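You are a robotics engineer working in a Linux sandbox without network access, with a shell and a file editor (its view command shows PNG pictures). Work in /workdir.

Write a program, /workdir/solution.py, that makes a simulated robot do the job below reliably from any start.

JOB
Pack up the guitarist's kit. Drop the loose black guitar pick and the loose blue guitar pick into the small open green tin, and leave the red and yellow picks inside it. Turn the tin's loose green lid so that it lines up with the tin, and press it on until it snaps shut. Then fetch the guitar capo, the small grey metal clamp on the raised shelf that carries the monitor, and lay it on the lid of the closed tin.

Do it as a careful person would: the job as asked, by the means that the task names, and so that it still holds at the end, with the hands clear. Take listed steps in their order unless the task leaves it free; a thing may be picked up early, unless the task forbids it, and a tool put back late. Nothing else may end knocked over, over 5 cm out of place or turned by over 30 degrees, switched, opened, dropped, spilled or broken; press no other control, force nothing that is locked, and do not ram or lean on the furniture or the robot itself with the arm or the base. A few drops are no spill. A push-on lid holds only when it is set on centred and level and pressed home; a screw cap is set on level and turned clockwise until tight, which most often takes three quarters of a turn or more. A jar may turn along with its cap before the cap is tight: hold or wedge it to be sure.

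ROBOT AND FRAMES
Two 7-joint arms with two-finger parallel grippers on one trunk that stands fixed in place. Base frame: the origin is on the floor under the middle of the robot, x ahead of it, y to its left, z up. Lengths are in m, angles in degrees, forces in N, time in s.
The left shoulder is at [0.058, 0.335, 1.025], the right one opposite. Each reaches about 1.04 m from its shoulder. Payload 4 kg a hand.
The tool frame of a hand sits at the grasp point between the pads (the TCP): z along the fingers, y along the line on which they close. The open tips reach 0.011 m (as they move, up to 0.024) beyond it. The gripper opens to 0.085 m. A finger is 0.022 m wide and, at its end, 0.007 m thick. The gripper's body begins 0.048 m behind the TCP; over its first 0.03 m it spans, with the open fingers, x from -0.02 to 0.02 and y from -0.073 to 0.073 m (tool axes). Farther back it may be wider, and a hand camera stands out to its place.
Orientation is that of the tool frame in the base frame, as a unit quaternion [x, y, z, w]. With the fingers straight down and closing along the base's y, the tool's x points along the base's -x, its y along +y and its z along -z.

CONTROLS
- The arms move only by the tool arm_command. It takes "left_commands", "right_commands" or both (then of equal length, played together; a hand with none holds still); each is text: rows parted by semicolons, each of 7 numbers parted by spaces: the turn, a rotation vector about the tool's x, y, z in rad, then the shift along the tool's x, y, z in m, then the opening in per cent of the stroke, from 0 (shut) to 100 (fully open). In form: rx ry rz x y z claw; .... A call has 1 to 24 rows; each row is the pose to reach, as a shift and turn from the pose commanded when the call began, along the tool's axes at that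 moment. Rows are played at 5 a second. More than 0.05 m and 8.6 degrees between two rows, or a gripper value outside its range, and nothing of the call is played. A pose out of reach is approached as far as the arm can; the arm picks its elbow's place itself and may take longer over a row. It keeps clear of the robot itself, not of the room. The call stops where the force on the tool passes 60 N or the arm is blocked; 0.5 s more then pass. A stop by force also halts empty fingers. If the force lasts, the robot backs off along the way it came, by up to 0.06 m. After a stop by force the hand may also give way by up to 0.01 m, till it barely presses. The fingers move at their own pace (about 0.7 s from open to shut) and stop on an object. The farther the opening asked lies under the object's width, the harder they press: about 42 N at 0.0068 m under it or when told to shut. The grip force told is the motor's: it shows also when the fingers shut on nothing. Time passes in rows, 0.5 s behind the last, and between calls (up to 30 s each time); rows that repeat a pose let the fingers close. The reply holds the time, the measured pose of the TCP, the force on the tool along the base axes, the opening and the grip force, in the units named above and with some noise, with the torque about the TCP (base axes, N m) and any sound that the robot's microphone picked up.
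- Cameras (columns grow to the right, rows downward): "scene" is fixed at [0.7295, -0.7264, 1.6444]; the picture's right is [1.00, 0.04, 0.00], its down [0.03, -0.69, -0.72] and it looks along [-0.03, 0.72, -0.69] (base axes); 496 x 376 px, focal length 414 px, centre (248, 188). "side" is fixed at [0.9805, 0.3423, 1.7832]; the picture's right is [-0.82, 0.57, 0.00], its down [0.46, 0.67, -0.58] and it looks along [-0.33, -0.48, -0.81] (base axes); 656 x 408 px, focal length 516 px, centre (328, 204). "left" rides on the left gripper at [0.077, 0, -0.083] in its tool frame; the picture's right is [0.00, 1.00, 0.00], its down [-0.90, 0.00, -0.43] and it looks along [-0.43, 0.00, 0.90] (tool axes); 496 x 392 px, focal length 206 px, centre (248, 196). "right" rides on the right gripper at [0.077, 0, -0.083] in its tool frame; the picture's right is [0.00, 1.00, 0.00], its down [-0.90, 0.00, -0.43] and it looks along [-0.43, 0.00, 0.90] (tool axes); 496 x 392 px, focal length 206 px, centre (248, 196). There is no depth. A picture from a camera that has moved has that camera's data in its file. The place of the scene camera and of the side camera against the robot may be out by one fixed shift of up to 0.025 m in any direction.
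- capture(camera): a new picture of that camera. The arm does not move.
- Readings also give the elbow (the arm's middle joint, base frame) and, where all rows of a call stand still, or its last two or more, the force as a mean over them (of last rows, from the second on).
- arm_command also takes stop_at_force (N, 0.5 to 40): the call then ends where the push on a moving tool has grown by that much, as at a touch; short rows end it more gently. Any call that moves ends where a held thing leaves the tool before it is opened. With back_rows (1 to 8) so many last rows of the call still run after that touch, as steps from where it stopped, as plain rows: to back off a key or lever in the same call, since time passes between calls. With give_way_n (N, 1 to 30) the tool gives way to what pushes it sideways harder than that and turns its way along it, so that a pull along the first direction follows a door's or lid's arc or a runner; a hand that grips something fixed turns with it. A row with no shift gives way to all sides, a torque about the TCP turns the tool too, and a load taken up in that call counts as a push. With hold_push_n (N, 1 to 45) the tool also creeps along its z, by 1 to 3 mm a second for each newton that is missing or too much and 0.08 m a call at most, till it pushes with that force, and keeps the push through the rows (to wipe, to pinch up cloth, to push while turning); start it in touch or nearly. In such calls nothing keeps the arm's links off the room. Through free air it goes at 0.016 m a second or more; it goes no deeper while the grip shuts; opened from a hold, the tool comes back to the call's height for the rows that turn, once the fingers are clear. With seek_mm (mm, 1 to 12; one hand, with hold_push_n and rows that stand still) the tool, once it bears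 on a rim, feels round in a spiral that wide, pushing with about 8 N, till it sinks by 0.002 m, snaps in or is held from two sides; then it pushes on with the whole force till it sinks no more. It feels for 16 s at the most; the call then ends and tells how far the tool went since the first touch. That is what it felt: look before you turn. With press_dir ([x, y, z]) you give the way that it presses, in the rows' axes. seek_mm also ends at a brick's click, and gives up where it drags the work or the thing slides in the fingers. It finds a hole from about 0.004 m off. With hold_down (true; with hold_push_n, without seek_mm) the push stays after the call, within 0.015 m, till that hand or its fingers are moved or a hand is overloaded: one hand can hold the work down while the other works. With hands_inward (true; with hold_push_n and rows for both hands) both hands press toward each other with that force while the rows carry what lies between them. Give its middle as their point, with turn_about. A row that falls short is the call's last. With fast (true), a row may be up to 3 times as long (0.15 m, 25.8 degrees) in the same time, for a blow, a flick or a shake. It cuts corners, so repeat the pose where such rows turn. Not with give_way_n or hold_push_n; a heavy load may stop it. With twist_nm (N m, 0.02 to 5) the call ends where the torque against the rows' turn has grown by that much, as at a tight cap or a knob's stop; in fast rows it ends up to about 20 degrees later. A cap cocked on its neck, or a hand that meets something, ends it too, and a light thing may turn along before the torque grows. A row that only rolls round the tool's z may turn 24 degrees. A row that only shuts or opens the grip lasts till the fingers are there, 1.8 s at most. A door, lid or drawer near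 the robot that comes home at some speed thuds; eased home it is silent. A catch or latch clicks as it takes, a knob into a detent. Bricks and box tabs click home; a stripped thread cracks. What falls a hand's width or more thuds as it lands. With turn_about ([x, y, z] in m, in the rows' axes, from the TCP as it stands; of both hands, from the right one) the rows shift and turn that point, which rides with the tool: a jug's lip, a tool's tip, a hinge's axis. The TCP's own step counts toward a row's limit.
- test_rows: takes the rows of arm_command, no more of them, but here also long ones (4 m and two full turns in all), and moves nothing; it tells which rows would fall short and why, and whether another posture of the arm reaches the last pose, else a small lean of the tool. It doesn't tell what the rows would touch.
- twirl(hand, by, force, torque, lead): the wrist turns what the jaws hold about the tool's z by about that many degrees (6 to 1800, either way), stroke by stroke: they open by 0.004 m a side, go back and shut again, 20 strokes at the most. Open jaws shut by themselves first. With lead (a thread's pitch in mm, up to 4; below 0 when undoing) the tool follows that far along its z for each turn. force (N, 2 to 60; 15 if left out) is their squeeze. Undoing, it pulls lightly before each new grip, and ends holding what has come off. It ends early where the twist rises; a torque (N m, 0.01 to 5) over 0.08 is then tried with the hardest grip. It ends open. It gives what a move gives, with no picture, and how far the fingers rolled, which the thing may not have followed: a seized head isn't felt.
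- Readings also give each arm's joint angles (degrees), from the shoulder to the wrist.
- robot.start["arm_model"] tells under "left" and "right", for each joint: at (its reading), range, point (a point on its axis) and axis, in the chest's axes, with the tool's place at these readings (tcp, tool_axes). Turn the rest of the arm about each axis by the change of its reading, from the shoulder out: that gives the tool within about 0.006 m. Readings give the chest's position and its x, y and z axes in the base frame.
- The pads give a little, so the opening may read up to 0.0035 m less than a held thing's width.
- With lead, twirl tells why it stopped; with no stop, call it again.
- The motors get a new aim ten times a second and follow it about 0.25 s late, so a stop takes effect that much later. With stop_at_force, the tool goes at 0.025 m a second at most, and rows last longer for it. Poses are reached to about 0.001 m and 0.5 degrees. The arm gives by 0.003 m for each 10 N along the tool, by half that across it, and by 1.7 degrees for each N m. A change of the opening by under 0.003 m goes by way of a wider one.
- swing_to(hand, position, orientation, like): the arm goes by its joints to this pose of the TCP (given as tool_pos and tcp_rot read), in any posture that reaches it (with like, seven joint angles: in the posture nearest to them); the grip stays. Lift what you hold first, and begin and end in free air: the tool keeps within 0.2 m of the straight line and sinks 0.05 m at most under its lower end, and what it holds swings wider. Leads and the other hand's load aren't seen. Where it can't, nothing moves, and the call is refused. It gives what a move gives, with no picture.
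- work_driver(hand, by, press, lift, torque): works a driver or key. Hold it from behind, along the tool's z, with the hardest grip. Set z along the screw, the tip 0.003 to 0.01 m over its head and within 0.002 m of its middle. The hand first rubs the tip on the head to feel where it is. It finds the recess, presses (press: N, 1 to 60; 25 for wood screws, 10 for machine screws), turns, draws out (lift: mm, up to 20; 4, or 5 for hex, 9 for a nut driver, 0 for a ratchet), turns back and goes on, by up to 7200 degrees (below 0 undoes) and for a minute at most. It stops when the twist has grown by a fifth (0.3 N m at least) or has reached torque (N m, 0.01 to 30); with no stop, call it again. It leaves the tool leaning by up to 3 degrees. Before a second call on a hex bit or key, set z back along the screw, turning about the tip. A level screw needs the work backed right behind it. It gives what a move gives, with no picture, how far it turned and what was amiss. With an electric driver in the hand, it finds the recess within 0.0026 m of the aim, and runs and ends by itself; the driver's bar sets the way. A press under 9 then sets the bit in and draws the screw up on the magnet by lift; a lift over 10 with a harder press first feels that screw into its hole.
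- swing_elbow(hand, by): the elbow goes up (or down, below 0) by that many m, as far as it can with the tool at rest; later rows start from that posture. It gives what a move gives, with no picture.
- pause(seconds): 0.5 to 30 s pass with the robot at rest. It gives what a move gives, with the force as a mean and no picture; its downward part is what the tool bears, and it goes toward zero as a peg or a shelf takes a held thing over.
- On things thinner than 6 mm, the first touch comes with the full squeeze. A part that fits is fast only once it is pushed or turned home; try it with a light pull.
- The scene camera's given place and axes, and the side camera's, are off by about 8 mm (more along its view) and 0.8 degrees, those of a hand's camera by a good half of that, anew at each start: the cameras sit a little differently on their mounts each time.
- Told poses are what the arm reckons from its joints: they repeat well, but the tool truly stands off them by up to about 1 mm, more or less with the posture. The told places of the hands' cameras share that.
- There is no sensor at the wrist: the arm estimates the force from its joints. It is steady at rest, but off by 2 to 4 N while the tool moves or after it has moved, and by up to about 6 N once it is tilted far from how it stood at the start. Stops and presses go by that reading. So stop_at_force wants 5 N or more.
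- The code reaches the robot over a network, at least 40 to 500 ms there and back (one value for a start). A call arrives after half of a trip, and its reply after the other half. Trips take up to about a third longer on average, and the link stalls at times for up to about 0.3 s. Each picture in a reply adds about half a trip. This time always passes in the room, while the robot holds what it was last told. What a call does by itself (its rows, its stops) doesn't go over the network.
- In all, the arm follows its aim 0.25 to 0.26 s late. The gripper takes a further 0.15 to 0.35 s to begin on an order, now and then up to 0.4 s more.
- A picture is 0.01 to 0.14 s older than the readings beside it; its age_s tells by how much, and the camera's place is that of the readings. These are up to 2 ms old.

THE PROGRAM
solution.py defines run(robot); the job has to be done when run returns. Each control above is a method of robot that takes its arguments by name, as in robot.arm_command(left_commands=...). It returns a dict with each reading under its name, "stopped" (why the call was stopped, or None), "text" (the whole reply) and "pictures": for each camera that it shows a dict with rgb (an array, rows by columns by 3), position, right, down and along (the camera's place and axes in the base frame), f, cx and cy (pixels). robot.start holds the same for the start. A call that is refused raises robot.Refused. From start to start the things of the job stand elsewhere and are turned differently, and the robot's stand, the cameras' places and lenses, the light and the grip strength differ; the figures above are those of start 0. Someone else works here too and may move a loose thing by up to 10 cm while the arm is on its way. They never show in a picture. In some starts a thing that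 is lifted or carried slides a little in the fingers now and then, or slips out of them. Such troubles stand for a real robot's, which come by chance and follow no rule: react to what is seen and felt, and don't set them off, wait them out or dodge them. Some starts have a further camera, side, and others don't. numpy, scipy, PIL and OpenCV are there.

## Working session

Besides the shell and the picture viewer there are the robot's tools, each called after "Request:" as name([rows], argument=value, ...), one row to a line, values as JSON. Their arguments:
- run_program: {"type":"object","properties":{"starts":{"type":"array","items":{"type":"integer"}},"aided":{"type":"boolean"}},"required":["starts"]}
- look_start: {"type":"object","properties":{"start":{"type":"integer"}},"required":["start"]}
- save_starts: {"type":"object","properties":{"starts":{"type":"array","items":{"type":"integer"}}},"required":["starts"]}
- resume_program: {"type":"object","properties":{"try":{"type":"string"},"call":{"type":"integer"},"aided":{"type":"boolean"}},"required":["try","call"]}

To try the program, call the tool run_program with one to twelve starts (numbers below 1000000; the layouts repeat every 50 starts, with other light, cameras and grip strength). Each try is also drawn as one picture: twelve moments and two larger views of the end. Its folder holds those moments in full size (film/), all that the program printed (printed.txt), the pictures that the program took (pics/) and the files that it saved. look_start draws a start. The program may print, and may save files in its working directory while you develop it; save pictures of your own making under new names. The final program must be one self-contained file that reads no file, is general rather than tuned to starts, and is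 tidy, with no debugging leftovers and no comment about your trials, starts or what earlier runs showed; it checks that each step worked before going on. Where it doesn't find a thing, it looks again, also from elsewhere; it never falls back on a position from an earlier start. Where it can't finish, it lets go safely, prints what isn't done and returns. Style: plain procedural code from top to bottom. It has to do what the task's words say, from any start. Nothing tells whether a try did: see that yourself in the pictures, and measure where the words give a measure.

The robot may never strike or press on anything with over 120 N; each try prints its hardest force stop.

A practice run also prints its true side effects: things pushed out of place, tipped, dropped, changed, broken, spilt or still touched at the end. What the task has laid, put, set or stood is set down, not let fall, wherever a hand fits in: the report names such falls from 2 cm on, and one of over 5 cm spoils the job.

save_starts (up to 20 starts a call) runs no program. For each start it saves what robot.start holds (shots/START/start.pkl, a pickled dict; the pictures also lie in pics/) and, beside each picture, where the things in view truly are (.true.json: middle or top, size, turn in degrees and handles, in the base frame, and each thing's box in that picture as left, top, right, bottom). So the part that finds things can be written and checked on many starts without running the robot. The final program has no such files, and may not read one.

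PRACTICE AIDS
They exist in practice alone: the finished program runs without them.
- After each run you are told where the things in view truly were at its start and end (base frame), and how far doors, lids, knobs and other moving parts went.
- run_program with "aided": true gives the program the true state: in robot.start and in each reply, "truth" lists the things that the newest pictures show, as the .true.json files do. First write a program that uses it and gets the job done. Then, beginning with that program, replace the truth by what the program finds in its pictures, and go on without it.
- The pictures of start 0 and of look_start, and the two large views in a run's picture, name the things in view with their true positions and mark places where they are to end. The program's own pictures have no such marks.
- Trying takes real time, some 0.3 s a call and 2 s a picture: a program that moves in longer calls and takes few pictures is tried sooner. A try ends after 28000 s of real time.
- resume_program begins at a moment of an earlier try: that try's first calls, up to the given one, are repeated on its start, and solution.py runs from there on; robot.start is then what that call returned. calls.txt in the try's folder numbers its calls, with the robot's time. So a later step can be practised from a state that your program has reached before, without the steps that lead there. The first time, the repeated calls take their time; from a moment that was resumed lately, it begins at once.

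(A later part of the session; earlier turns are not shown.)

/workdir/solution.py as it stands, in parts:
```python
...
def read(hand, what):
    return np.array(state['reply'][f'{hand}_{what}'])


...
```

Request:
run_program(starts=[542,513,543,521,538,500,504,508,511,517,525,533])

```text
start 542: the program ran to its end; ended at 184 s after 96 calls; force stops 0; side effects: none; picture: runs/088_start542/film.png
truly, at the start (base frame, m): guitar pick middle [0.64, 0.108, 0.821], turned -174.0 degrees; pick tin middle [0.622, 0.025, 0.83], turned -135.0 degrees; guitar pick middle [0.788, 0.35, 0.821], turned 119.0 degrees; guitar capo middle [0.988, -0.308, 0.987], turned -93.0 degrees; tin lid middle [0.63, 0.2, 0.824], turned -90.0 degrees; guitar pick middle [0.609, 0.036, 0.825], turned -45.0 degrees; guitar pick middle [0.634, 0.01, 0.825], turned -45.0 degrees
truly, at the end (base frame, m): guitar pick middle [0.628, 0.023, 0.826], turned -147.0 degrees; pick tin middle [0.629, 0.024, 0.83], turned -135.0 degrees; guitar pick middle [0.637, 0.023, 0.827], turned 88.0 degrees; guitar capo middle [0.63, 0.026, 0.853], turned -50.0 degrees; tin lid middle [0.63, 0.024, 0.839], turned -135.0 degrees; gel wrist rest middle [0.596, -0.61, 0.828]; forward arrow key middle [0.71, -0.44, 0.827], slid to -0.0 (shut 0.0, open 0.002); down arrow key middle [0.71, -0.421, 0.827], slid to -0.0 (shut 0.0, open 0.002); pop filter middle [0.378, -0.865, 1.02], turned to -0.0 degrees (shut 0.0, open -60.0); back arrow key middle [0.71, -0.403, 0.827], slid to -0.0 (shut 0.0, open 0.002); second ctrl key middle [0.71, -0.376, 0.827], slid to -0.0 (shut 0.0, open 0.002); second fn key middle [0.71, -0.353, 0.827], slid to -0.0 (shut 0.0, open 0.002);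 up arrow key middle [0.728, -0.421, 0.827], slid to -0.0 (shut 0.0, open 0.002); menu key middle [0.71, -0.332, 0.827], slid to -0.0 (shut 0.0, open 0.002); second shift key middle [0.728, -0.364, 0.827], slid to -0.0 (shut 0.0, open 0.002); second alt key middle [0.71, -0.309, 0.827], slid to -0.0 (shut 0.0, open 0.002)
truly, parts that move: forward arrow key slides from 0 (shut) to 2 (open) mm: -0 at the start, -0 to -0 on the way, -0 at the end; down arrow key slides from 0 (shut) to 2 (open) mm: -0 at the start, -0 to -0 on the way, -0 at the end; keypad zero key slides from 0 (shut) to 2 (open) mm: -0 at the start, -0 to -0 on the way, -0 at the end; back arrow key slides from 0 (shut) to 2 (open) mm: -0 at the start, -0 to -0 on the way, -0 at the end; second ctrl key slides from 0 (shut) to 2 (open) mm: -0 at the start, -0 to -0 on the way, -0 at the end; second fn key slides from 0 (shut) to 2 (open) mm: -0 at the start, -0 to -0 on the way, -0 at the end; pop filter turns from 0 (shut) to -60 (open) degrees: -0 at the start, -0 to -0 on the way, -0 at the end; keypad enter key slides from 0 (shut) to 2 (open) mm: -0 at the start, -0 to -0 on the way, -0 at the end
Done.

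start 513: the program ran to its end; ended at 235 s after 106 calls; force stops 0; side effects: none; picture: runs/088_start513/film.png
truly, at the start (base frame, m): guitar pick middle [0.731, -0.128, 0.821], turned -126.0 degrees; pick tin middle [0.825, 0.004, 0.83], turned 95.0 degrees; guitar pick middle [0.83, 0.061, 0.821], turned 98.0 degrees; guitar capo middle [0.988, -0.358, 0.987], turned -93.0 degrees; tin lid middle [0.63, 0.15, 0.824], turned -90.0 degrees
truly, at the end (base frame, m): guitar pick middle [0.832, 0.0, 0.825], turned -157.0 degrees; pick tin middle [0.832, 0.0, 0.83], turned 96.0 degrees; guitar pick middle [0.836, 0.001, 0.827], turned 92.0 degrees; guitar capo middle [0.834, 0.005, 0.853], turned -50.0 degrees; tin lid middle [0.832, 0.0, 0.839], turned -85.0 degrees; gel wrist rest middle [0.596, -0.66, 0.828]; back arrow key middle [0.71, -0.453, 0.827], slid to -0.0 (shut 0.0, open 0.002); second ctrl key middle [0.71, -0.426, 0.827], slid to -0.0 (shut 0.0, open 0.002); second fn key middle [0.71, -0.403, 0.827], slid to -0.0 (shut 0.0, open 0.002); keypad zero key middle [0.71, -0.522, 0.827], slid to -0.0 (shut 0.0, open 0.002); menu key middle [0.71, -0.382, 0.827], slid to -0.0 (shut 0.0, open 0.002); second alt key middle [0.71, -0.359, 0.827], slid to -0.0 (shut 0.0, open 0.002); second shift key middle [0.728, -0.414, 0.827], slid to -0.0 (shut 0.0, open 0.002); keypad enter key middle [0.719, -0.567, 0.827], slid to -0.0 (shut 0.0, open 0.002); slash key middle [0.728, -0.38, 0.827], slid to -0.0 (shut 0.0, open 0.002); dot key middle [0.728, -0.361, 0.827], slid to -0.0 (shut 0.0, open 0.002)
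truly, parts that move: back arrow key slides from 0 (shut) to 2 (open) mm: -0 at the start, -0 to -0 on the way, -0 at the end; second ctrl key slides from 0 (shut) to 2 (open) mm: -0 at the start, -0 to -0 on the way, -0 at the end; down arrow key slides from 0 (shut) to 2 (open) mm: -0 at the start, -0 to -0 on the way, -0 at the end; forward arrow key slides from 0 (shut) to 2 (open) mm: -0 at the start, -0 to -0 on the way, -0 at the end; second fn key slides from 0 (shut) to 2 (open) mm: -0 at the start, -0 to -0 on the way, -0 at the end; menu key slides from 0 (shut) to 2 (open) mm: -0 at the start, -0 to -0 on the way, -0 at the end; keypad zero key slides from 0 (shut) to 2 (open) mm: -0 at the start, -0 to -0 on the way, -0 at the end; second alt key slides from 0 (shut) to 2 (open) mm: -0 at the start, -0 to -0 on the way, -0 at the end
Done.

start 543: the program ran to its end; ended at 187 s after 92 calls; force stops 0; side effects: none; picture: runs/088_start543/film.png
truly, at the start (base frame, m): guitar pick middle [0.558, 0.131, 0.821], turned -17.0 degrees; pick tin middle [0.73, 0.11, 0.83], turned -77.0 degrees; guitar pick middle [0.839, 0.345, 0.821], turned 165.0 degrees; guitar capo middle [0.988, -0.308, 0.987], turned -93.0 degrees; tin lid middle [0.63, 0.2, 0.824], turned -90.0 degrees
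truly, at the end (base frame, m): guitar pick middle [0.738, 0.104, 0.825], turned -19.0 degrees; pick tin middle [0.737, 0.104, 0.83], turned -77.0 degrees; guitar pick middle [0.743, 0.106, 0.827], turned 97.0 degrees; guitar capo middle [0.744, 0.11, 0.853], turned -49.0 degrees; tin lid middle [0.738, 0.104, 0.839], turned -77.0 degrees; gel wrist rest middle [0.596, -0.61, 0.828]; keypad zero key middle [0.71, -0.472, 0.827], slid to -0.0 (shut 0.0, open 0.002); pop filter middle [0.378, -0.865, 1.02], turned to -0.0 degrees (shut 0.0, open -60.0); second ctrl key middle [0.71, -0.376, 0.827], slid to -0.0 (shut 0.0, open 0.002); keypad enter key middle [0.719, -0.517, 0.827], slid to -0.0 (shut 0.0, open 0.002); second fn key middle [0.71, -0.353, 0.827], slid to -0.0 (shut 0.0, open 0.002); menu key middle [0.71, -0.332, 0.827], slid to -0.0 (shut 0.0, open 0.002); second shift key middle [0.728, -0.364, 0.827], slid to -0.0 (shut 0.0, open 0.002); second alt key middle [0.71, -0.309, 0.827], slid to -0.0 (shut 0.0, open 0.002); instant print middle [0.825, 0.472, 0.981], turned -86.0 degrees; slash key middle [0.728, -0.33, 0.827], slid to -0.0 (shut 0.0, open 0.002)
truly, parts that move: keypad zero key slides from 0 (shut) to 2 (open) mm: -0 at the start, -0 to -0 on the way, -0 at the end; keypad dot key slides from 0 (shut) to 2 (open) mm: -0 at the start, -0 to -0 on the way, -0 at the end; second ctrl key slides from 0 (shut) to 2 (open) mm: -0 at the start, -0 to -0 on the way, -0 at the end; second fn key slides from 0 (shut) to 2 (open) mm: -0 at the start, -0 to -0 on the way, -0 at the end; pop filter turns from 0 (shut) to -60 (open) degrees: -0 at the start, -0 to -0 on the way, -0 at the end; keypad enter key slides from 0 (shut) to 2 (open) mm: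 -0 at the start, -0 to -0 on the way, -0 at the end; menu key slides from 0 (shut) to 2 (open) mm: -0 at the start, -0 to -0 on the way, -0 at the end; keypad three key slides from 0 (shut) to 2 (open) mm: -0 at the start, -0 to -0 on the way, -0 at the end
Done.

start 521: the program ran to its end; ended at 243 s after 115 calls; force stops 0; side effects: none; picture: runs/088_start521/film.png
truly, at the start (base frame, m): guitar pick middle [0.813, -0.043, 0.821], turned -146.0 degrees; pick tin middle [0.734, 0.078, 0.83], turned -112.0 degrees; guitar pick middle [0.888, 0.33, 0.821], turned 3.0 degrees; guitar capo middle [0.988, -0.308, 0.987], turned -93.0 degrees; tin lid middle [0.63, 0.2, 0.824], turned -90.0 degrees
truly, at the end (base frame, m): guitar pick middle [0.739, 0.081, 0.826], turned -145.0 degrees; pick tin middle [0.741, 0.081, 0.83], turned -110.0 degrees; guitar pick middle [0.737, 0.083, 0.827], turned -19.0 degrees; guitar capo middle [0.741, 0.084, 0.852], turned -49.0 degrees; tin lid middle [0.741, 0.081, 0.838], turned -110.0 degrees; gel wrist rest middle [0.596, -0.61, 0.828]; pop filter middle [0.378, -0.865, 1.02], turned to -0.0 degrees (shut 0.0, open -60.0); keypad zero key middle [0.71, -0.472, 0.827], slid to -0.0 (shut 0.0, open 0.002); second ctrl key middle [0.71, -0.376, 0.827], slid to -0.0 (shut 0.0, open 0.002); second fn key middle [0.71, -0.353, 0.827], slid to -0.0 (shut 0.0, open 0.002); menu key middle [0.71, -0.332, 0.827], slid to -0.0 (shut 0.0, open 0.002); second shift key middle [0.728, -0.364, 0.827], slid to -0.0 (shut 0.0, open 0.002); second alt key middle [0.71, -0.309, 0.827], slid to -0.0 (shut 0.0, open 0.002); instant print middle [0.825, 0.472, 0.981], turned -86.0 degrees; slash key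 middle [0.728, -0.33, 0.827], slid to -0.0 (shut 0.0, open 0.002)
truly, parts that move: keypad zero key slides from 0 (shut) to 2 (open) mm: -0 at the start, -0 to -0 on the way, -0 at the end; down arrow key slides from 0 (shut) to 2 (open) mm: -0 at the start, -0 to -0 on the way, -0 at the end; back arrow key slides from 0 (shut) to 2 (open) mm: -0 at the start, -0 to -0 on the way, -0 at the end; keypad dot key slides from 0 (shut) to 2 (open) mm: -0 at the start, -0 to -0 on the way, -0 at the end; second ctrl key slides from 0 (shut) to 2 (open) mm: -0 at the start, -0 to -0 on the way, -0 at the end; pop filter turns from 0 (shut) to -60 (open) degrees: -0 at the start, -0 to -0 on the way, -0 at the end; second fn key slides from 0 (shut) to 2 (open) mm: -0 at the start, -0 to -0 on the way, -0 at the end; keypad enter key slides from 0 (shut) to 2 (open) mm: -0 at the start, -0 to -0 on the way, -0 at the end
Done.

start 538: the program ran to its end; ended at 250 s after 128 calls; force stops 0; side effects: none; picture: runs/088_start538/film.png
truly, at the start (base frame, m): guitar pick middle [0.646, -0.024, 0.821], turned 84.0 degrees; pick tin middle [0.809, -0.03, 0.83], turned -176.0 degrees; guitar pick middle [0.869, 0.281, 0.821], turned 162.0 degrees; guitar capo middle [0.988, -0.308, 0.987], turned -93.0 degrees; tin lid middle [0.63, 0.2, 0.824], turned -90.0 degrees
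truly, at the end (base frame, m): guitar pick middle [0.797, -0.03, 0.826], turned 35.0 degrees; pick tin middle [0.795, -0.032, 0.83], turned -162.0 degrees; guitar pick middle [0.795, -0.031, 0.827], turned 168.0 degrees; guitar capo middle [0.795, -0.027, 0.853], turned -69.0 degrees; tin lid middle [0.795, -0.033, 0.839], turned -162.0 degrees; gel wrist rest middle [0.596, -0.61, 0.828]; pop filter middle [0.378, -0.865, 1.02], turned to -0.0 degrees (shut 0.0, open -60.0); second ctrl key middle [0.71, -0.376, 0.827], slid to -0.0 (shut 0.0, open 0.002); second fn key middle [0.71, -0.353, 0.827], slid to -0.0 (shut 0.0, open 0.002); menu key middle [0.71, -0.332, 0.827], slid to -0.0 (shut 0.0, open 0.002); second shift key middle [0.728, -0.364, 0.827], slid to -0.0 (shut 0.0, open 0.002); second alt key middle [0.71, -0.309, 0.827], slid to -0.0 (shut 0.0, open 0.002); instant print middle [0.825, 0.472, 0.981], turned -86.0 degrees; slash key middle [0.728, -0.33, 0.827], slid to -0.0 (shut 0.0, open 0.002); enter key middle [0.746, -0.369, 0.827], slid to -0.0 (shut 0.0, open 0.002)
truly, parts that move: keypad zero key slides from 0 (shut) to 2 (open) mm: -0 at the start, -0 to -0 on the way, -0 at the end; second ctrl key slides from 0 (shut) to 2 (open) mm: -0 at the start, -0 to -0 on the way, -0 at the end; second fn key slides from 0 (shut) to 2 (open) mm: -0 at the start, -0 to -0 on the way, -0 at the end; pop filter turns from 0 (shut) to -60 (open) degrees: -0 at the start, -0 to -0 on the way, -0 at the end; keypad enter key slides from 0 (shut) to 2 (open) mm: -0 at the start, -0 to -0 on the way, -0 at the end; menu key slides from 0 (shut) to 2 (open) mm: -0 at the start, -0 to -0 on the way, -0 at the end; second shift key slides from 0 (shut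) to 2 (open) mm: -0 at the start, -0 to -0 on the way, -0 at the end; second alt key slides from 0 (shut) to 2 (open) mm: -0 at the start, -0 to -0 on the way, -0 at the end
Done.

start 500: the program ran to its end; ended at 268 s after 127 calls; force stops 0; side effects: none; picture: runs/088_start500/film.png
truly, at the start (base frame, m): guitar pick middle [0.654, 0.042, 0.821], turned -76.0 degrees; pick tin middle [0.542, 0.092, 0.83], turned 4.0 degrees; guitar pick middle [0.542, 0.0, 0.821], turned -122.0 degrees; guitar capo middle [0.988, -0.308, 0.987], turned -93.0 degrees; tin lid middle [0.63, 0.2, 0.824], turned -90.0 degrees; guitar pick middle [0.542, 0.111, 0.825], turned 94.0 degrees; guitar pick middle [0.545, 0.075, 0.825], turned 94.0 degrees
truly, at the end (base frame, m): guitar pick middle [0.545, 0.086, 0.826], turned -27.0 degrees; pick tin middle [0.547, 0.087, 0.83], turned 4.0 degrees; guitar pick middle [0.545, 0.088, 0.827], turned -138.0 degrees; guitar capo middle [0.542, 0.085, 0.852], turned -41.0 degrees; tin lid middle [0.547, 0.087, 0.838], turned -176.0 degrees; gel wrist rest middle [0.596, -0.609, 0.828]; keypad zero key middle [0.71, -0.471, 0.827], slid to -0.0 (shut 0.0, open 0.002); pop filter middle [0.378, -0.865, 1.02], turned to -0.0 degrees (shut 0.0, open -60.0); second ctrl key middle [0.71, -0.375, 0.827], slid to -0.0 (shut 0.0, open 0.002); keypad enter key middle [0.719, -0.517, 0.827], slid to -0.0 (shut 0.0, open 0.002); menu key middle [0.71, -0.332, 0.827], slid to -0.0 (shut 0.0, open 0.002); second shift key middle [0.728, -0.364, 0.827], slid to -0.0 (shut 0.0, open 0.002); second alt key middle [0.71, -0.309, 0.827], slid to -0.0 (shut 0.0, open 0.002); instant print middle [0.825, 0.472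, 0.981], turned -86.0 degrees; slash key middle [0.728, -0.33, 0.827], slid to -0.0 (shut 0.0, open 0.002)
truly, parts that move: keypad zero key slides from 0 (shut) to 2 (open) mm: -0 at the start, -0 to -0 on the way, -0 at the end; down arrow key slides from 0 (shut) to 2 (open) mm: -0 at the start, -0 to -0 on the way, -0 at the end; back arrow key slides from 0 (shut) to 2 (open) mm: -0 at the start, -0 to -0 on the way, -0 at the end; second ctrl key slides from 0 (shut) to 2 (open) mm: -0 at the start, -0 to -0 on the way, -0 at the end; pop filter turns from 0 (shut) to -60 (open) degrees: -0 at the start, -0 to -0 on the way, -0 at the end; second fn key slides from 0 (shut) to 2 (open) mm: -0 at the start, -0 to -0 on the way, -0 at the end; keypad enter key slides from 0 (shut) to 2 (open) mm: -0 at the start, -0 to -0 on the way, -0 at the end; up arrow key slides from 0 (shut) to 2 (open) mm: -0 at the start, -0 to -0 on the way, -0 at the end
Done.

start 504: the program ran to its end; ended at 242 s after 117 calls; force stops 0; side effects: none; picture: runs/088_start504/film.png
truly, at the start (base frame, m): guitar pick middle [0.593, -0.007, 0.821], turned 127.0 degrees; pick tin middle [0.766, 0.043, 0.83], turned 180.0 degrees; guitar pick middle [0.581, 0.055, 0.821], turned -40.0 degrees; guitar capo middle [0.988, -0.258, 0.987], turned -93.0 degrees; tin lid middle [0.63, 0.25, 0.824], turned -90.0 degrees
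truly, at the end (base frame, m): guitar pick middle [0.759, 0.044, 0.826], turned 152.0 degrees; pick tin middle [0.758, 0.046, 0.83], turned 174.0 degrees; guitar pick middle [0.756, 0.045, 0.827], turned -28.0 degrees; guitar capo middle [0.762, 0.048, 0.852], turned -69.0 degrees; tin lid middle [0.758, 0.046, 0.838], turned -6.0 degrees; gel wrist rest middle [0.596, -0.56, 0.828]; pop filter middle [0.378, -0.815, 1.02], turned to -0.0 degrees (shut 0.0, open -60.0); keypad dot key middle [0.71, -0.449, 0.827], slid to -0.0 (shut 0.0, open 0.002); keypad zero key middle [0.71, -0.422, 0.827], slid to -0.0 (shut 0.0, open 0.002); forward arrow key middle [0.71, -0.39, 0.827], slid to -0.0 (shut 0.0, open 0.002); keypad enter key middle [0.719, -0.467, 0.827], slid to -0.0 (shut 0.0, open 0.002); down arrow key middle [0.71, -0.371, 0.827], slid to -0.0 (shut 0.0, open 0.002); back arrow key middle [0.71, -0.353, 0.827], slid to -0.0 (shut 0.0, open 0.002); keypad three key middle [0.728, -0.449, 0.827], slid to -0.0 (shut 0.0, open 0.002); keypad two key middle [0.728, -0.431, 0.827], slid to -0.0 (shut 0.0, open 0.002); keypad one key middle [0.728, -0.412, 0.827], slid to -0.0 (shut 0.0, open 0.002)
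truly, parts that move: pop filter turns from 0 (shut) to -60 (open) degrees: -0 at the start, -0 to -0 on the way, -0 at the end; keypad dot key slides from 0 (shut) to 2 (open) mm: -0 at the start, -0 to -0 on the way, -0 at the end; keypad zero key slides from 0 (shut) to 2 (open) mm: -0 at the start, -0 to -0 on the way, -0 at the end; forward arrow key slides from 0 (shut) to 2 (open) mm: -0 at the start, -0 to -0 on the way, -0 at the end; down arrow key slides from 0 (shut) to 2 (open) mm: -0 at the start, -0 to -0 on the way, -0 at the end; keypad enter key slides from 0 (shut) to 2 (open) mm: -0 at the start, -0 to -0 on the way, -0 at the end; back arrow key slides from 0 (shut) to 2 (open) mm: -0 at the start, -0 to -0 on the way, -0 at the end; keypad three key slides from 0 (shut) to 2 (open) mm: -0 at the start, -0 to -0 on the way, -0 at the end
Done.

start 508: the program ran to its end; ended at 243 s after 119 calls; force stops 0; side effects: none; picture: runs/088_start508/film.png
truly, at the start (base frame, m): guitar pick middle [0.548, -0.042, 0.821], turned 72.0 degrees; pick tin middle [0.698, 0.0, 0.83], turned 103.0 degrees; guitar pick middle [0.6, -0.051, 0.821], turned -59.0 degrees; guitar capo middle [0.988, -0.358, 0.987], turned -93.0 degrees; tin lid middle [0.63, 0.15, 0.824], turned -90.0 degrees
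truly, at the end (base frame, m): guitar pick middle [0.7, -0.006, 0.825], turned 26.0 degrees; pick tin middle [0.701, -0.007, 0.83], turned 103.0 degrees; guitar pick middle [0.703, -0.008, 0.826], turned -28.0 degrees; guitar capo middle [0.7, -0.002, 0.852], turned -50.0 degrees; tin lid middle [0.701, -0.007, 0.838], turned -77.0 degrees; gel wrist rest middle [0.596, -0.66, 0.828]; second fn key middle [0.71, -0.403, 0.827], slid to -0.0 (shut 0.0, open 0.002); keypad zero key middle [0.71, -0.522, 0.827], slid to -0.0 (shut 0.0, open 0.002); menu key middle [0.71, -0.382, 0.827], slid to -0.0 (shut 0.0, open 0.002); second alt key middle [0.71, -0.359, 0.827], slid to -0.0 (shut 0.0, open 0.002); second shift key middle [0.728, -0.414, 0.827], slid to -0.0 (shut 0.0, open 0.002); keypad enter key middle [0.719, -0.567, 0.827], slid to -0.0 (shut 0.0, open 0.002); slash key middle [0.728, -0.38, 0.827], slid to -0.0 (shut 0.0, open 0.002); dot key middle [0.728, -0.361, 0.827], slid to -0.0 (shut 0.0, open 0.002); instant print middle [0.825, 0.422, 0.981], turned -86.0 degrees; comma key middle [0.728, -0.343, 0.827], slid to -0.0 (shut 0.0, open 0.002)
truly, parts that move: back arrow key slides from 0 (shut) to 2 (open) mm: -0 at the start, -0 to -0 on the way, -0 at the end; down arrow key slides from 0 (shut) to 2 (open) mm: -0 at the start, -0 to -0 on the way, -0 at the end; second ctrl key slides from 0 (shut) to 2 (open) mm: -0 at the start, -0 to -0 on the way, -0 at the end; forward arrow key slides from 0 (shut) to 2 (open) mm: -0 at the start, -0 to -0 on the way, -0 at the end; second fn key slides from 0 (shut) to 2 (open) mm: -0 at the start, -0 to -0 on the way, -0 at the end; menu key slides from 0 (shut) to 2 (open) mm: -0 at the start, -0 to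 -0 on the way, -0 at the end; keypad zero key slides from 0 (shut) to 2 (open) mm: -0 at the start, -0 to -0 on the way, -0 at the end; second alt key slides from 0 (shut) to 2 (open) mm: -0 at the start, -0 to -0 on the way, -0 at the end
Done.

start 511: the program ran to its end; ended at 278 s after 145 calls; force stops 0; side effects: none; picture: runs/088_start511/film.png
truly, at the start (base frame, m): guitar pick middle [0.813, -0.052, 0.821], turned 179.0 degrees; pick tin middle [0.709, 0.066, 0.83], turned -5.0 degrees; guitar pick middle [0.609, 0.137, 0.821], turned 23.0 degrees; guitar capo middle [0.988, -0.308, 0.987], turned -93.0 degrees; tin lid middle [0.63, 0.2, 0.824], turned -90.0 degrees
truly, at the end (base frame, m): guitar pick middle [0.715, 0.064, 0.826], turned -149.0 degrees; pick tin middle [0.715, 0.061, 0.83], turned -5.0 degrees; guitar pick middle [0.713, 0.061, 0.827], turned 32.0 degrees; guitar capo middle [0.716, 0.064, 0.853], turned -69.0 degrees; tin lid middle [0.714, 0.062, 0.839], turned -5.0 degrees; gel wrist rest middle [0.596, -0.61, 0.828]; keypad zero key middle [0.71, -0.472, 0.827], slid to -0.0 (shut 0.0, open 0.002); pop filter middle [0.378, -0.865, 1.02], turned to -0.0 degrees (shut 0.0, open -60.0); forward arrow key middle [0.71, -0.44, 0.827], slid to -0.0 (shut 0.0, open 0.002); down arrow key middle [0.71, -0.421, 0.827], slid to -0.0 (shut 0.0, open 0.002); back arrow key middle [0.71, -0.403, 0.827], slid to -0.0 (shut 0.0, open 0.002); second ctrl key middle [0.71, -0.376, 0.827], slid to -0.0 (shut 0.0, open 0.002); keypad enter key middle [0.719, -0.517, 0.827], slid to -0.0 (shut 0.0, open 0.002); second fn key middle [0.71, -0.353, 0.827], slid to -0.0 (shut 0.0, open 0.002); up arrow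 key middle [0.728, -0.421, 0.827], slid to -0.0 (shut 0.0, open 0.002); menu key middle [0.71, -0.332, 0.827], slid to -0.0 (shut 0.0, open 0.002)
truly, parts that move: forward arrow key slides from 0 (shut) to 2 (open) mm: -0 at the start, -0 to -0 on the way, -0 at the end; keypad zero key slides from 0 (shut) to 2 (open) mm: -0 at the start, -0 to -0 on the way, -0 at the end; down arrow key slides from 0 (shut) to 2 (open) mm: -0 at the start, -0 to -0 on the way, -0 at the end; back arrow key slides from 0 (shut) to 2 (open) mm: -0 at the start, -0 to -0 on the way, -0 at the end; second ctrl key slides from 0 (shut) to 2 (open) mm: -0 at the start, -0 to -0 on the way, -0 at the end; pop filter turns from 0 (shut) to -60 (open) degrees: -0 at the start, -0 to -0 on the way, -0 at the end; second fn key slides from 0 (shut) to 2 (open) mm: -0 at the start, -0 to -0 on the way, -0 at the end; keypad enter key slides from 0 (shut) to 2 (open) mm: -0 at the start, -0 to -0 on the way, -0 at the end
Done.

start 517: the program ran to its end; ended at 181 s after 93 calls; force stops 0; side effects: none; picture: runs/088_start517/film.png
truly, at the start (base frame, m): guitar pick middle [0.675, 0.014, 0.821], turned 49.0 degrees; pick tin middle [0.753, -0.007, 0.83], turned 15.0 degrees; guitar pick middle [0.552, -0.002, 0.821], turned -177.0 degrees; guitar capo middle [0.988, -0.358, 0.987], turned -93.0 degrees; tin lid middle [0.63, 0.15, 0.824], turned -90.0 degrees
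truly, at the end (base frame, m): guitar pick middle [0.762, -0.01, 0.826], turned 25.0 degrees; pick tin middle [0.762, -0.011, 0.83], turned 15.0 degrees; guitar pick middle [0.761, -0.009, 0.827], turned -155.0 degrees; guitar capo middle [0.763, -0.007, 0.853], turned -69.0 degrees; tin lid middle [0.762, -0.011, 0.839], turned -164.0 degrees; gel wrist rest middle [0.596, -0.66, 0.828]; second ctrl key middle [0.71, -0.426, 0.827], slid to -0.0 (shut 0.0, open 0.002); second fn key middle [0.71, -0.403, 0.827], slid to -0.0 (shut 0.0, open 0.002); keypad zero key middle [0.71, -0.522, 0.827], slid to -0.0 (shut 0.0, open 0.002); menu key middle [0.71, -0.382, 0.827], slid to -0.0 (shut 0.0, open 0.002); second alt key middle [0.71, -0.359, 0.827], slid to -0.0 (shut 0.0, open 0.002); second shift key middle [0.728, -0.414, 0.827], slid to -0.0 (shut 0.0, open 0.002); keypad enter key middle [0.719, -0.567, 0.827], slid to -0.0 (shut 0.0, open 0.002); slash key middle [0.728, -0.38, 0.827], slid to -0.0 (shut 0.0, open 0.002); dot key middle [0.728, -0.361, 0.827], slid to -0.0 (shut 0.0, open 0.002); instant print middle [0.825, 0.422, 0.981], turned -86.0 degrees
truly, parts that move: back arrow key slides from 0 (shut) to 2 (open) mm: -0 at the start, -0 to -0 on the way, -0 at the end; down arrow key slides from 0 (shut) to 2 (open) mm: -0 at the start, -0 to -0 on the way, -0 at the end; second ctrl key slides from 0 (shut) to 2 (open) mm: -0 at the start, -0 to -0 on the way, -0 at the end; forward arrow key slides from 0 (shut) to 2 (open) mm: -0 at the start, -0 to -0 on the way, -0 at the end; second fn key slides from 0 (shut) to 2 (open) mm: -0 at the start, -0 to -0 on the way, -0 at the end; menu key slides from 0 (shut) to 2 (open) mm: -0 at the start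, -0 to -0 on the way, -0 at the end; keypad zero key slides from 0 (shut) to 2 (open) mm: -0 at the start, -0 to -0 on the way, -0 at the end; second alt key slides from 0 (shut) to 2 (open) mm: -0 at the start, -0 to -0 on the way, -0 at the end
Done.

start 525: the program ran to its end; ended at 277 s after 143 calls; force stops 0; side effects: none; picture: runs/088_start525/film.png
truly, at the start (base frame, m): guitar pick middle [0.78, -0.031, 0.821], turned -59.0 degrees; pick tin middle [0.554, 0.026, 0.83], turned 108.0 degrees; guitar pick middle [0.692, 0.017, 0.821], turned -102.0 degrees; guitar capo middle [0.988, -0.308, 0.987], turned -93.0 degrees; tin lid middle [0.63, 0.2, 0.824], turned -90.0 degrees; guitar pick middle [0.535, 0.022, 0.825], turned -162.0 degrees; guitar pick middle [0.57, 0.033, 0.825], turned -162.0 degrees; alt key middle [0.71, -0.177, 0.827], slid to -0.0 (shut 0.0, open 0.002); fn key middle [0.71, -0.154, 0.827], slid to -0.0 (shut 0.0, open 0.002); ctrl key middle [0.71, -0.128, 0.827], slid to -0.0 (shut 0.0, open 0.002); space key middle [0.71, -0.243, 0.827], slid to -0.0 (shut 0.0, open 0.002); letter x key middle [0.728, -0.183, 0.827], slid to -0.0 (shut 0.0, open 0.002); letter z key middle [0.728, -0.165, 0.827], slid to -0.0 (shut 0.0, open 0.002); letter c key middle [0.728, -0.202, 0.827], slid to -0.0 (shut 0.0, open 0.002); letter v key middle [0.728, -0.22, 0.827], slid to -0.0 (shut 0.0, open 0.002)
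truly, at the end (base frame, m): guitar pick middle [0.557, 0.019, 0.826], turned -31.0 degrees; pick tin middle [0.558, 0.024, 0.83], turned 109.0 degrees; guitar pick middle [0.559, 0.027, 0.827], turned -144.0 degrees; guitar capo middle [0.558, 0.027, 0.852], turned -39.0 degrees; tin lid middle [0.558, 0.024, 0.838], turned -71.0 degrees; gel wrist rest middle [0.596, -0.61, 0.828]; keypad zero key middle [0.71, -0.472, 0.827], slid to -0.0 (shut 0.0, open 0.002); pop filter middle [0.378, -0.865, 1.02], turned to -0.0 degrees (shut 0.0, open -60.0); second ctrl key middle [0.71, -0.376, 0.827], slid to -0.0 (shut 0.0, open 0.002); keypad enter key middle [0.719, -0.517, 0.827], slid to -0.0 (shut 0.0, open 0.002); menu key middle [0.71, -0.332, 0.827], slid to -0.0 (shut 0.0, open 0.002); second shift key middle [0.728, -0.364, 0.827], slid to -0.0 (shut 0.0, open 0.002); second alt key middle [0.71, -0.309, 0.827], slid to -0.0 (shut 0.0, open 0.002); instant print middle [0.825, 0.472, 0.981], turned -86.0 degrees
truly, parts that move: alt key slides from 0 (shut) to 2 (open) mm: -0 at the start, -0 to -0 on the way, -0 at the end; fn key slides from 0 (shut) to 2 (open) mm: -0 at the start, -0 to -0 on the way, -0 at the end; ctrl key slides from 0 (shut) to 2 (open) mm: -0 at the start, -0 to -0 on the way, -0 at the end; space key slides from 0 (shut) to 2 (open) mm: -0 at the start, -0 to -0 on the way, -0 at the end; letter x key slides from 0 (shut) to 2 (open) mm: -0 at the start, -0 to -0 on the way, -0 at the end; letter z key slides from 0 (shut) to 2 (open) mm: -0 at the start, -0 to -0 on the way, -0 at the end; letter c key slides from 0 (shut) to 2 (open) mm: -0 at the start, -0 to -0 on the way, -0 at the end; letter v key slides from 0 (shut)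 to 2 (open) mm: -0 at the start, -0 to -0 on the way, -0 at the end
Done.

start 533: the program ran to its end; ended at 183 s after 94 calls; force stops 0; side effects: none; picture: runs/088_start533/film.png
truly, at the start (base frame, m): guitar pick middle [0.716, 0.09, 0.821], turned -95.0 degrees; pick tin middle [0.61, -0.03, 0.83], turned -113.0 degrees; guitar pick middle [0.814, -0.036, 0.821], turned 73.0 degrees; guitar capo middle [0.988, -0.308, 0.987], turned -93.0 degrees; tin lid middle [0.63, 0.2, 0.824], turned -90.0 degrees; guitar pick middle [0.594, -0.025, 0.825], turned -23.0 degrees
truly, at the end (base frame, m): guitar pick middle [0.613, -0.034, 0.826], turned -151.0 degrees; pick tin middle [0.614, -0.035, 0.83], turned -114.0 degrees; guitar pick middle [0.614, -0.033, 0.827], turned 32.0 degrees; guitar capo middle [0.615, -0.026, 0.853], turned -48.0 degrees; tin lid middle [0.614, -0.035, 0.839], turned -114.0 degrees; gel wrist rest middle [0.596, -0.609, 0.828]; pop filter middle [0.378, -0.865, 1.02], turned to -0.0 degrees (shut 0.0, open -60.0); second ctrl key middle [0.71, -0.375, 0.827], slid to -0.0 (shut 0.0, open 0.002); second fn key middle [0.71, -0.353, 0.827], slid to -0.0 (shut 0.0, open 0.002); menu key middle [0.71, -0.332, 0.827], slid to -0.0 (shut 0.0, open 0.002); second shift key middle [0.728, -0.364, 0.827], slid to -0.0 (shut 0.0, open 0.002); second alt key middle [0.71, -0.309, 0.827], slid to -0.0 (shut 0.0, open 0.002); instant print middle [0.825, 0.472, 0.981], turned -86.0 degrees; slash key middle [0.728, -0.33, 0.827], slid to -0.0 (shut 0.0, open 0.002)
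truly, parts that move: down arrow key slides from 0 (shut) to 2 (open) mm: -0 at the start, -0 to -0 on the way, -0 at the end; back arrow key slides from 0 (shut) to 2 (open) mm: -0 at the start, -0 to -0 on the way, -0 at the end; second ctrl key slides from 0 (shut) to 2 (open) mm: -0 at the start, -0 to -0 on the way, -0 at the end; pop filter turns from 0 (shut) to -60 (open) degrees: -0 at the start, -0 to -0 on the way, -0 at the end; second fn key slides from 0 (shut) to 2 (open) mm: -0 at the start, -0 to -0 on the way, -0 at the end; keypad enter key slides from 0 (shut) to 2 (open) mm: -0 at the start, -0 to -0 on the way, -0 at the end; up arrow key slides from 0 (shut) to 2 (open) mm: -0 at the start, -0 to -0 on the way, -0 at the end; menu key slides from 0 (shut) to 2 (open) mm: -0 at the start, -0 to -0 on the way, -0 at the end
Done.
```

```bash
cd /workdir; sed -n 1,60p runs/088_start511/calls.txt | cut -c1-170; ls runs/088_start511/pics | head -50 | tr '\n' ' '
```

```text
1 5.4 s arm_command
2 6.1 s arm_command
3 11.6 s arm_command
4 12.7 s arm_command
5 12.7 s capture
6 14.1 s arm_command
7 14.2 s capture
8 15.5 s arm_command
9 15.6 s capture
10 19.4 s arm_command
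11 22.7 s arm_command
12 22.7 s capture
13 24.1 s arm_command
14 24.2 s capture
15 25.6 s arm_command
16 25.6 s capture
17 48.9 s arm_command
18 49.9 s arm_command
19 49.9 s capture
20 52.3 s arm_command
21 54.3 s arm_command
22 56.1 s arm_command
23 57.2 s arm_command
24 58.6 s arm_command
25 59.6 s arm_command
26 59.6 s capture
27 61.9 s arm_command
28 61.9 s capture
29 64.2 s arm_command
30 66.4 s arm_command
31 67.6 s arm_command
32 68.7 s arm_command
33 70.1 s arm_command
34 71.1 s arm_command
35 71.1 s capture
36 73.3 s arm_command
37 75.5 s arm_command
38 76.7 s arm_command
39 77.8 s arm_command
40 79.0 s arm_command
41 81.3 s arm_command
42 81.3 s capture
43 83.8 s arm_command
44 86.0 s arm_command
45 87.5 s arm_command
46 88.3 s arm_command
47 89.8 s arm_command
48 89.8 s capture
49 93.5 s arm_command
50 97.6 s arm_command
51 100.9 s arm_command
52 101.0 s capture
53 109.3 s arm_command
54 113.3 s arm_command
55 114.3 s arm_command
56 114.3 s capture
57 118.1 s arm_command
58 120.4 s arm_command
59 121.7 s arm_command
60 123.4 s arm_command
000_left.json 000_left.png 000_right.json 000_right.png 000_scene.json 000_scene.png 000_side.json 000_side.png 007_left.json 007_left.png 009_left.json 009_left.png 011_left.json 011_left.png 015_right.json 015_right.png 017_right.json 017_right.png 020_right.json 020_right.png 024_right.json 024_right.png 033_right.json 033_right.png 035_right.json 035_right.png 043_right.json 043_right.png 052_right.json 052_right.png 059_right.json 059_right.png 065_left.json 065_left.png 070_right.json 070_right.png 079_right.json 079_right.png 087_right.json 087_right.png 095_right.json 095_right.png 102_left.json 102_left.png 107_left.json 107_left.png 115_left.json 115_left.png 122_left.json 122_left.png 
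```

View /workdir/runs/088_start511/film.png

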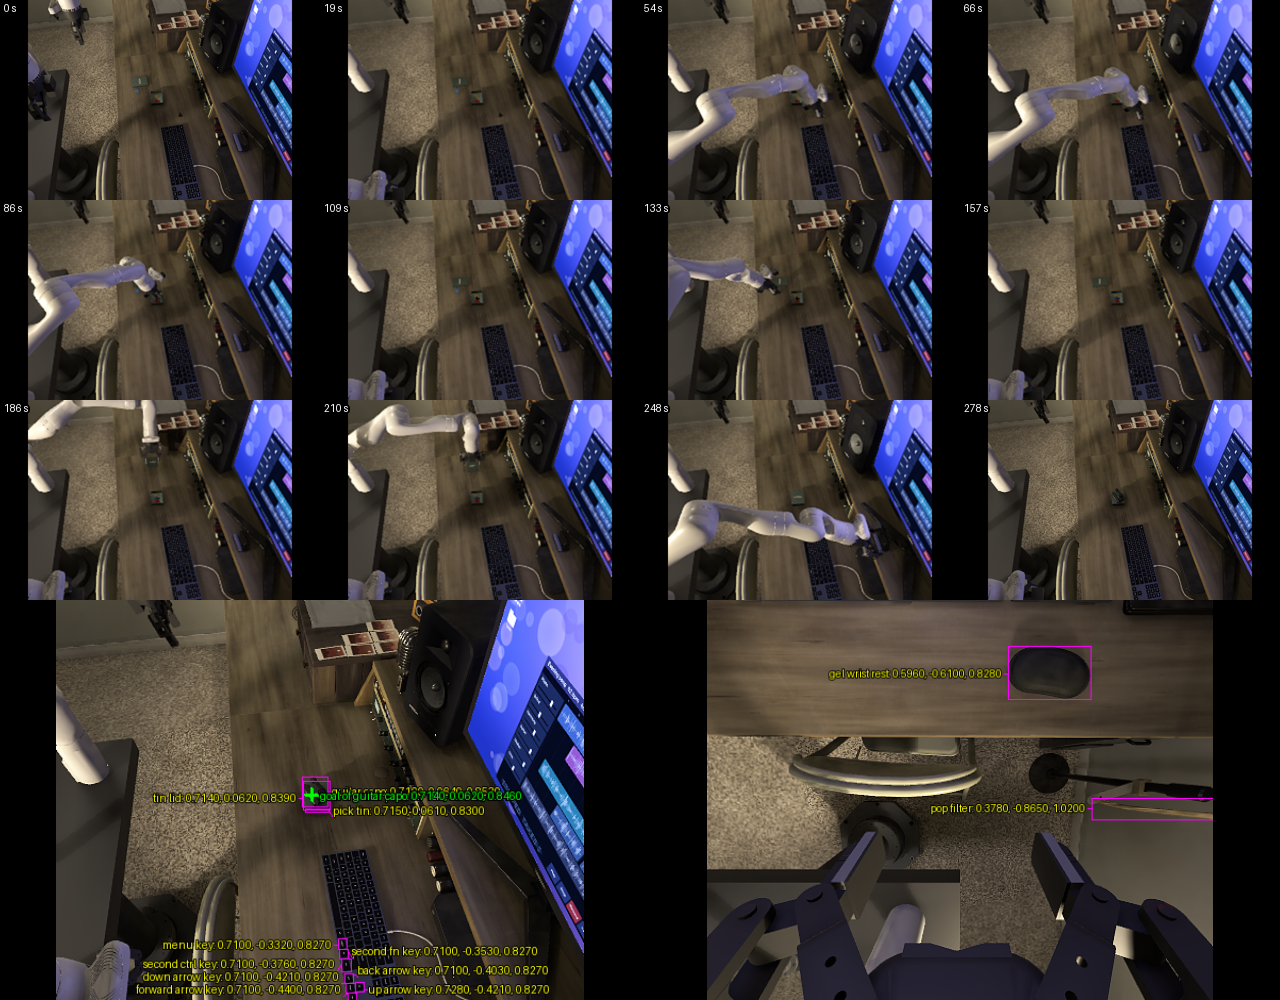

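```bash
cd /workdir; cat > t55.py <<'E'
import sys,glob,os,cv2,numpy as np
d=sys.argv[1]; fs=[f for f in sorted(glob.glob(f'runs/{d}/pics/*.png')) if not os.path.basename(f).startswith('000')][6:]
t=[]
for f in fs:
    im=cv2.imread(f); im=(255*(im/255.)**0.7).astype(np.uint8)[20:330,70:426]; im=cv2.resize(im,(250,218),interpolation=cv2.INTER_AREA)
    cv2.putText(im,os.path.basename(f)[:-4],(3,14),0,0.5,(0,255,255),1); t.append(im)
while len(t)%6: t.append(np.zeros_like(t[0]))
cv2.imwrite(sys.argv[2] if len(sys.argv)>2 else 'v/a.png',np.vstack([np.hstack(t[i:i+6]) for i in range(0,len(t),6)]))
E
python3 t55.py 088_start511 v/a.png; python3 t55.py 088_start525 v/b.png
```

```text
(no output)
```

View /workdir/v/a.png

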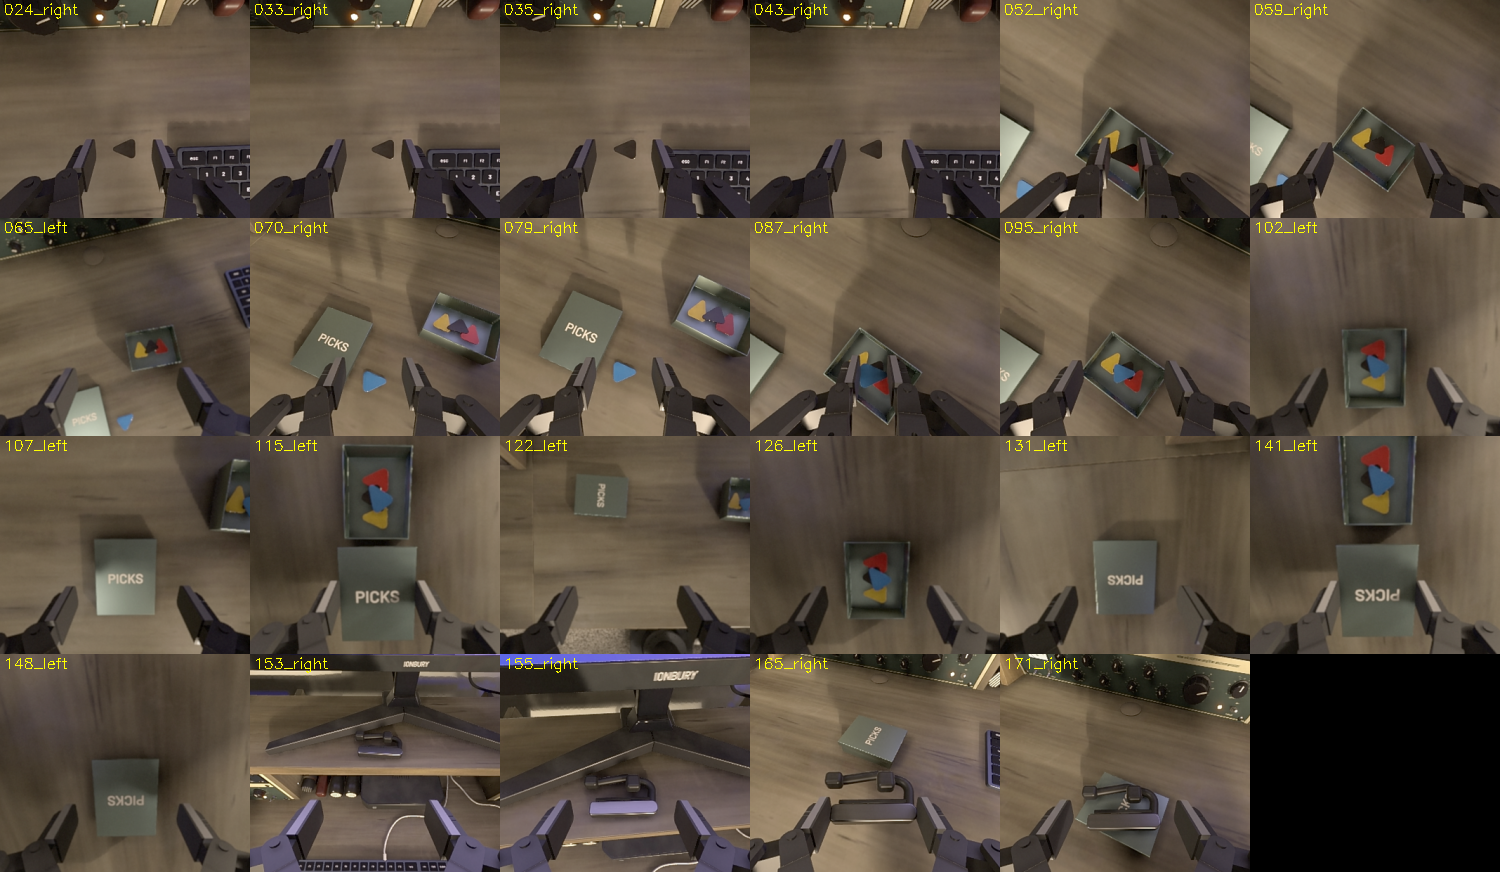

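View /workdir/v/b.png

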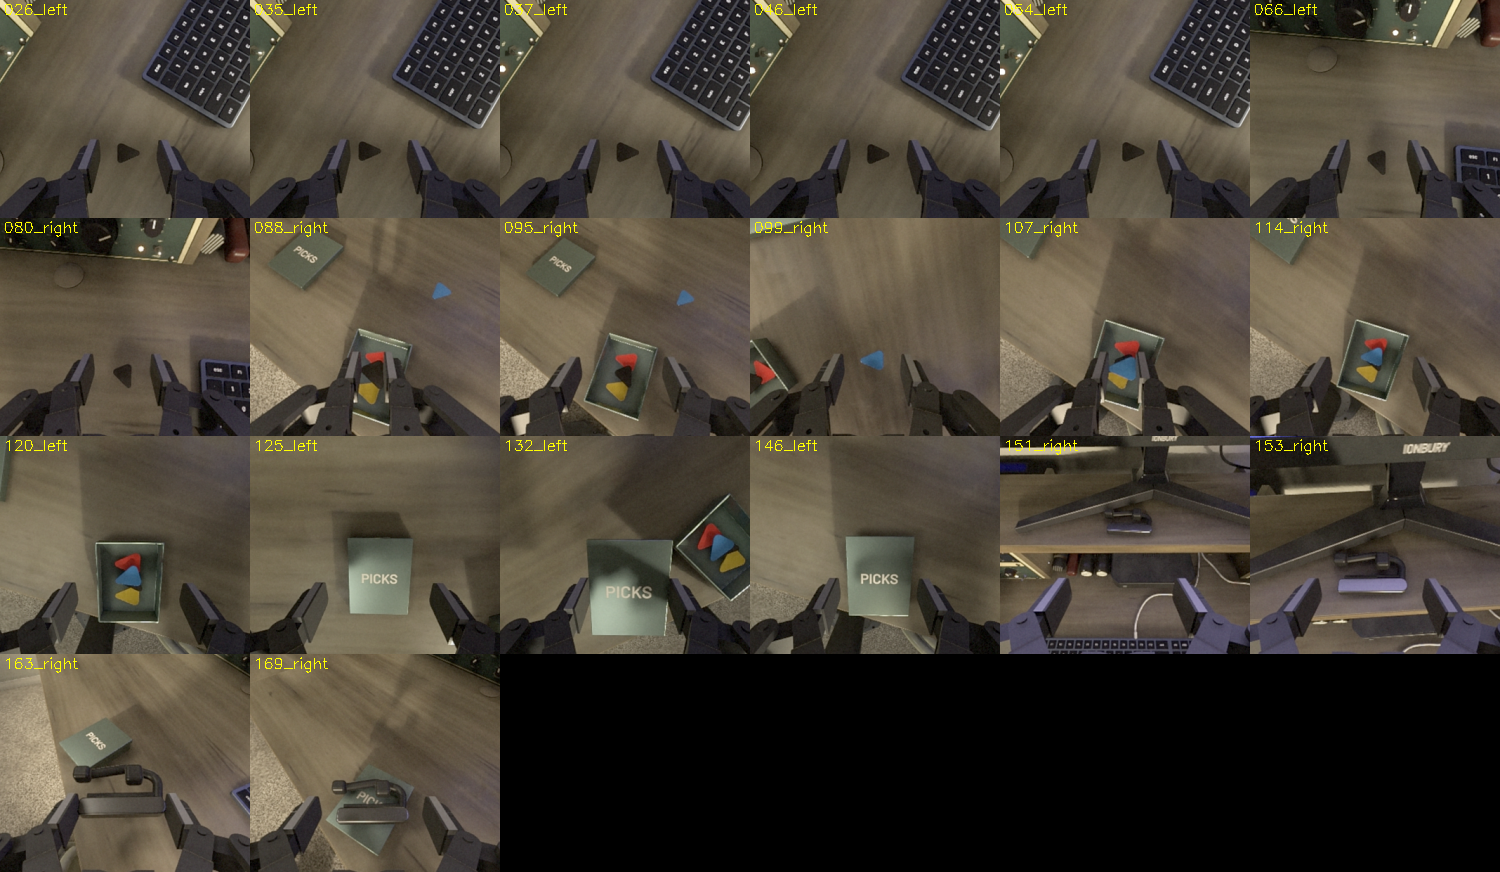

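```bash
cd /workdir; cat runs/088_start511/pics/115_left.json; echo; sed -n 80,104p runs/088_start511/calls.txt | tr '\n' ';'; cat > t56.py <<'E'
import json,sys,numpy as np
from PIL import Image
import importlib.util
sp=importlib.util.spec_from_file_location('s','solution.py'); S=importlib.util.module_from_spec(sp); sp.loader.exec_module(S)
np.set_printoptions(precision=4,suppress=True)
def load(d,n,gap):
    j=json.load(open(f'runs/{d}/pics/{n}.json')); p={k:np.array(v) if isinstance(v,list) else v for k,v in j.items()}
    return p
E
python3 -c "
exec(open('t56.py').read())
print(load('088_start511','000_left',0))"
```

```text
{"position": [0.7128, 0.1051, 0.9754], "right": [-0.9973, 0.0738, -0.0027], "down": [0.0725, 0.9862, 0.149], "along": [0.0137, 0.1484, -0.9889], "f": 205.6, "cx": 248.0, "cy": 196.0, "age_s": 0.028}
80 163.7 s arm_command;81 164.6 s arm_command;82 164.7 s capture;83 165.8 s arm_command;84 169.0 s arm_command;85 169.9 s arm_command;86 170.0 s capture;87 172.1 s arm_command;88 174.6 s arm_command;89 175.5 s arm_command;90 177.1 s arm_command;91 178.6 s arm_command;92 182.2 s arm_command;93 182.2 s capture;94 185.6 s arm_command;95 189.0 s arm_command;96 190.6 s arm_command;97 191.7 s arm_command;98 195.0 s arm_command;99 195.1 s capture;100 199.2 s arm_command;101 200.1 s arm_command;102 200.2 s capture;103 201.4 s arm_command;104 206.8 s arm_command;{'position': array([0.3293, 0.2158, 1.2372]), 'right': array([ 0.0009,  1.    , -0.001 ]), 'down': array([ 0.9021, -0.0004,  0.4315]), 'along': array([ 0.4315, -0.0013, -0.9021]), 'f': 205.6, 'cx': 248.0, 'cy': 196.0, 'age_s': 0.027}
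```

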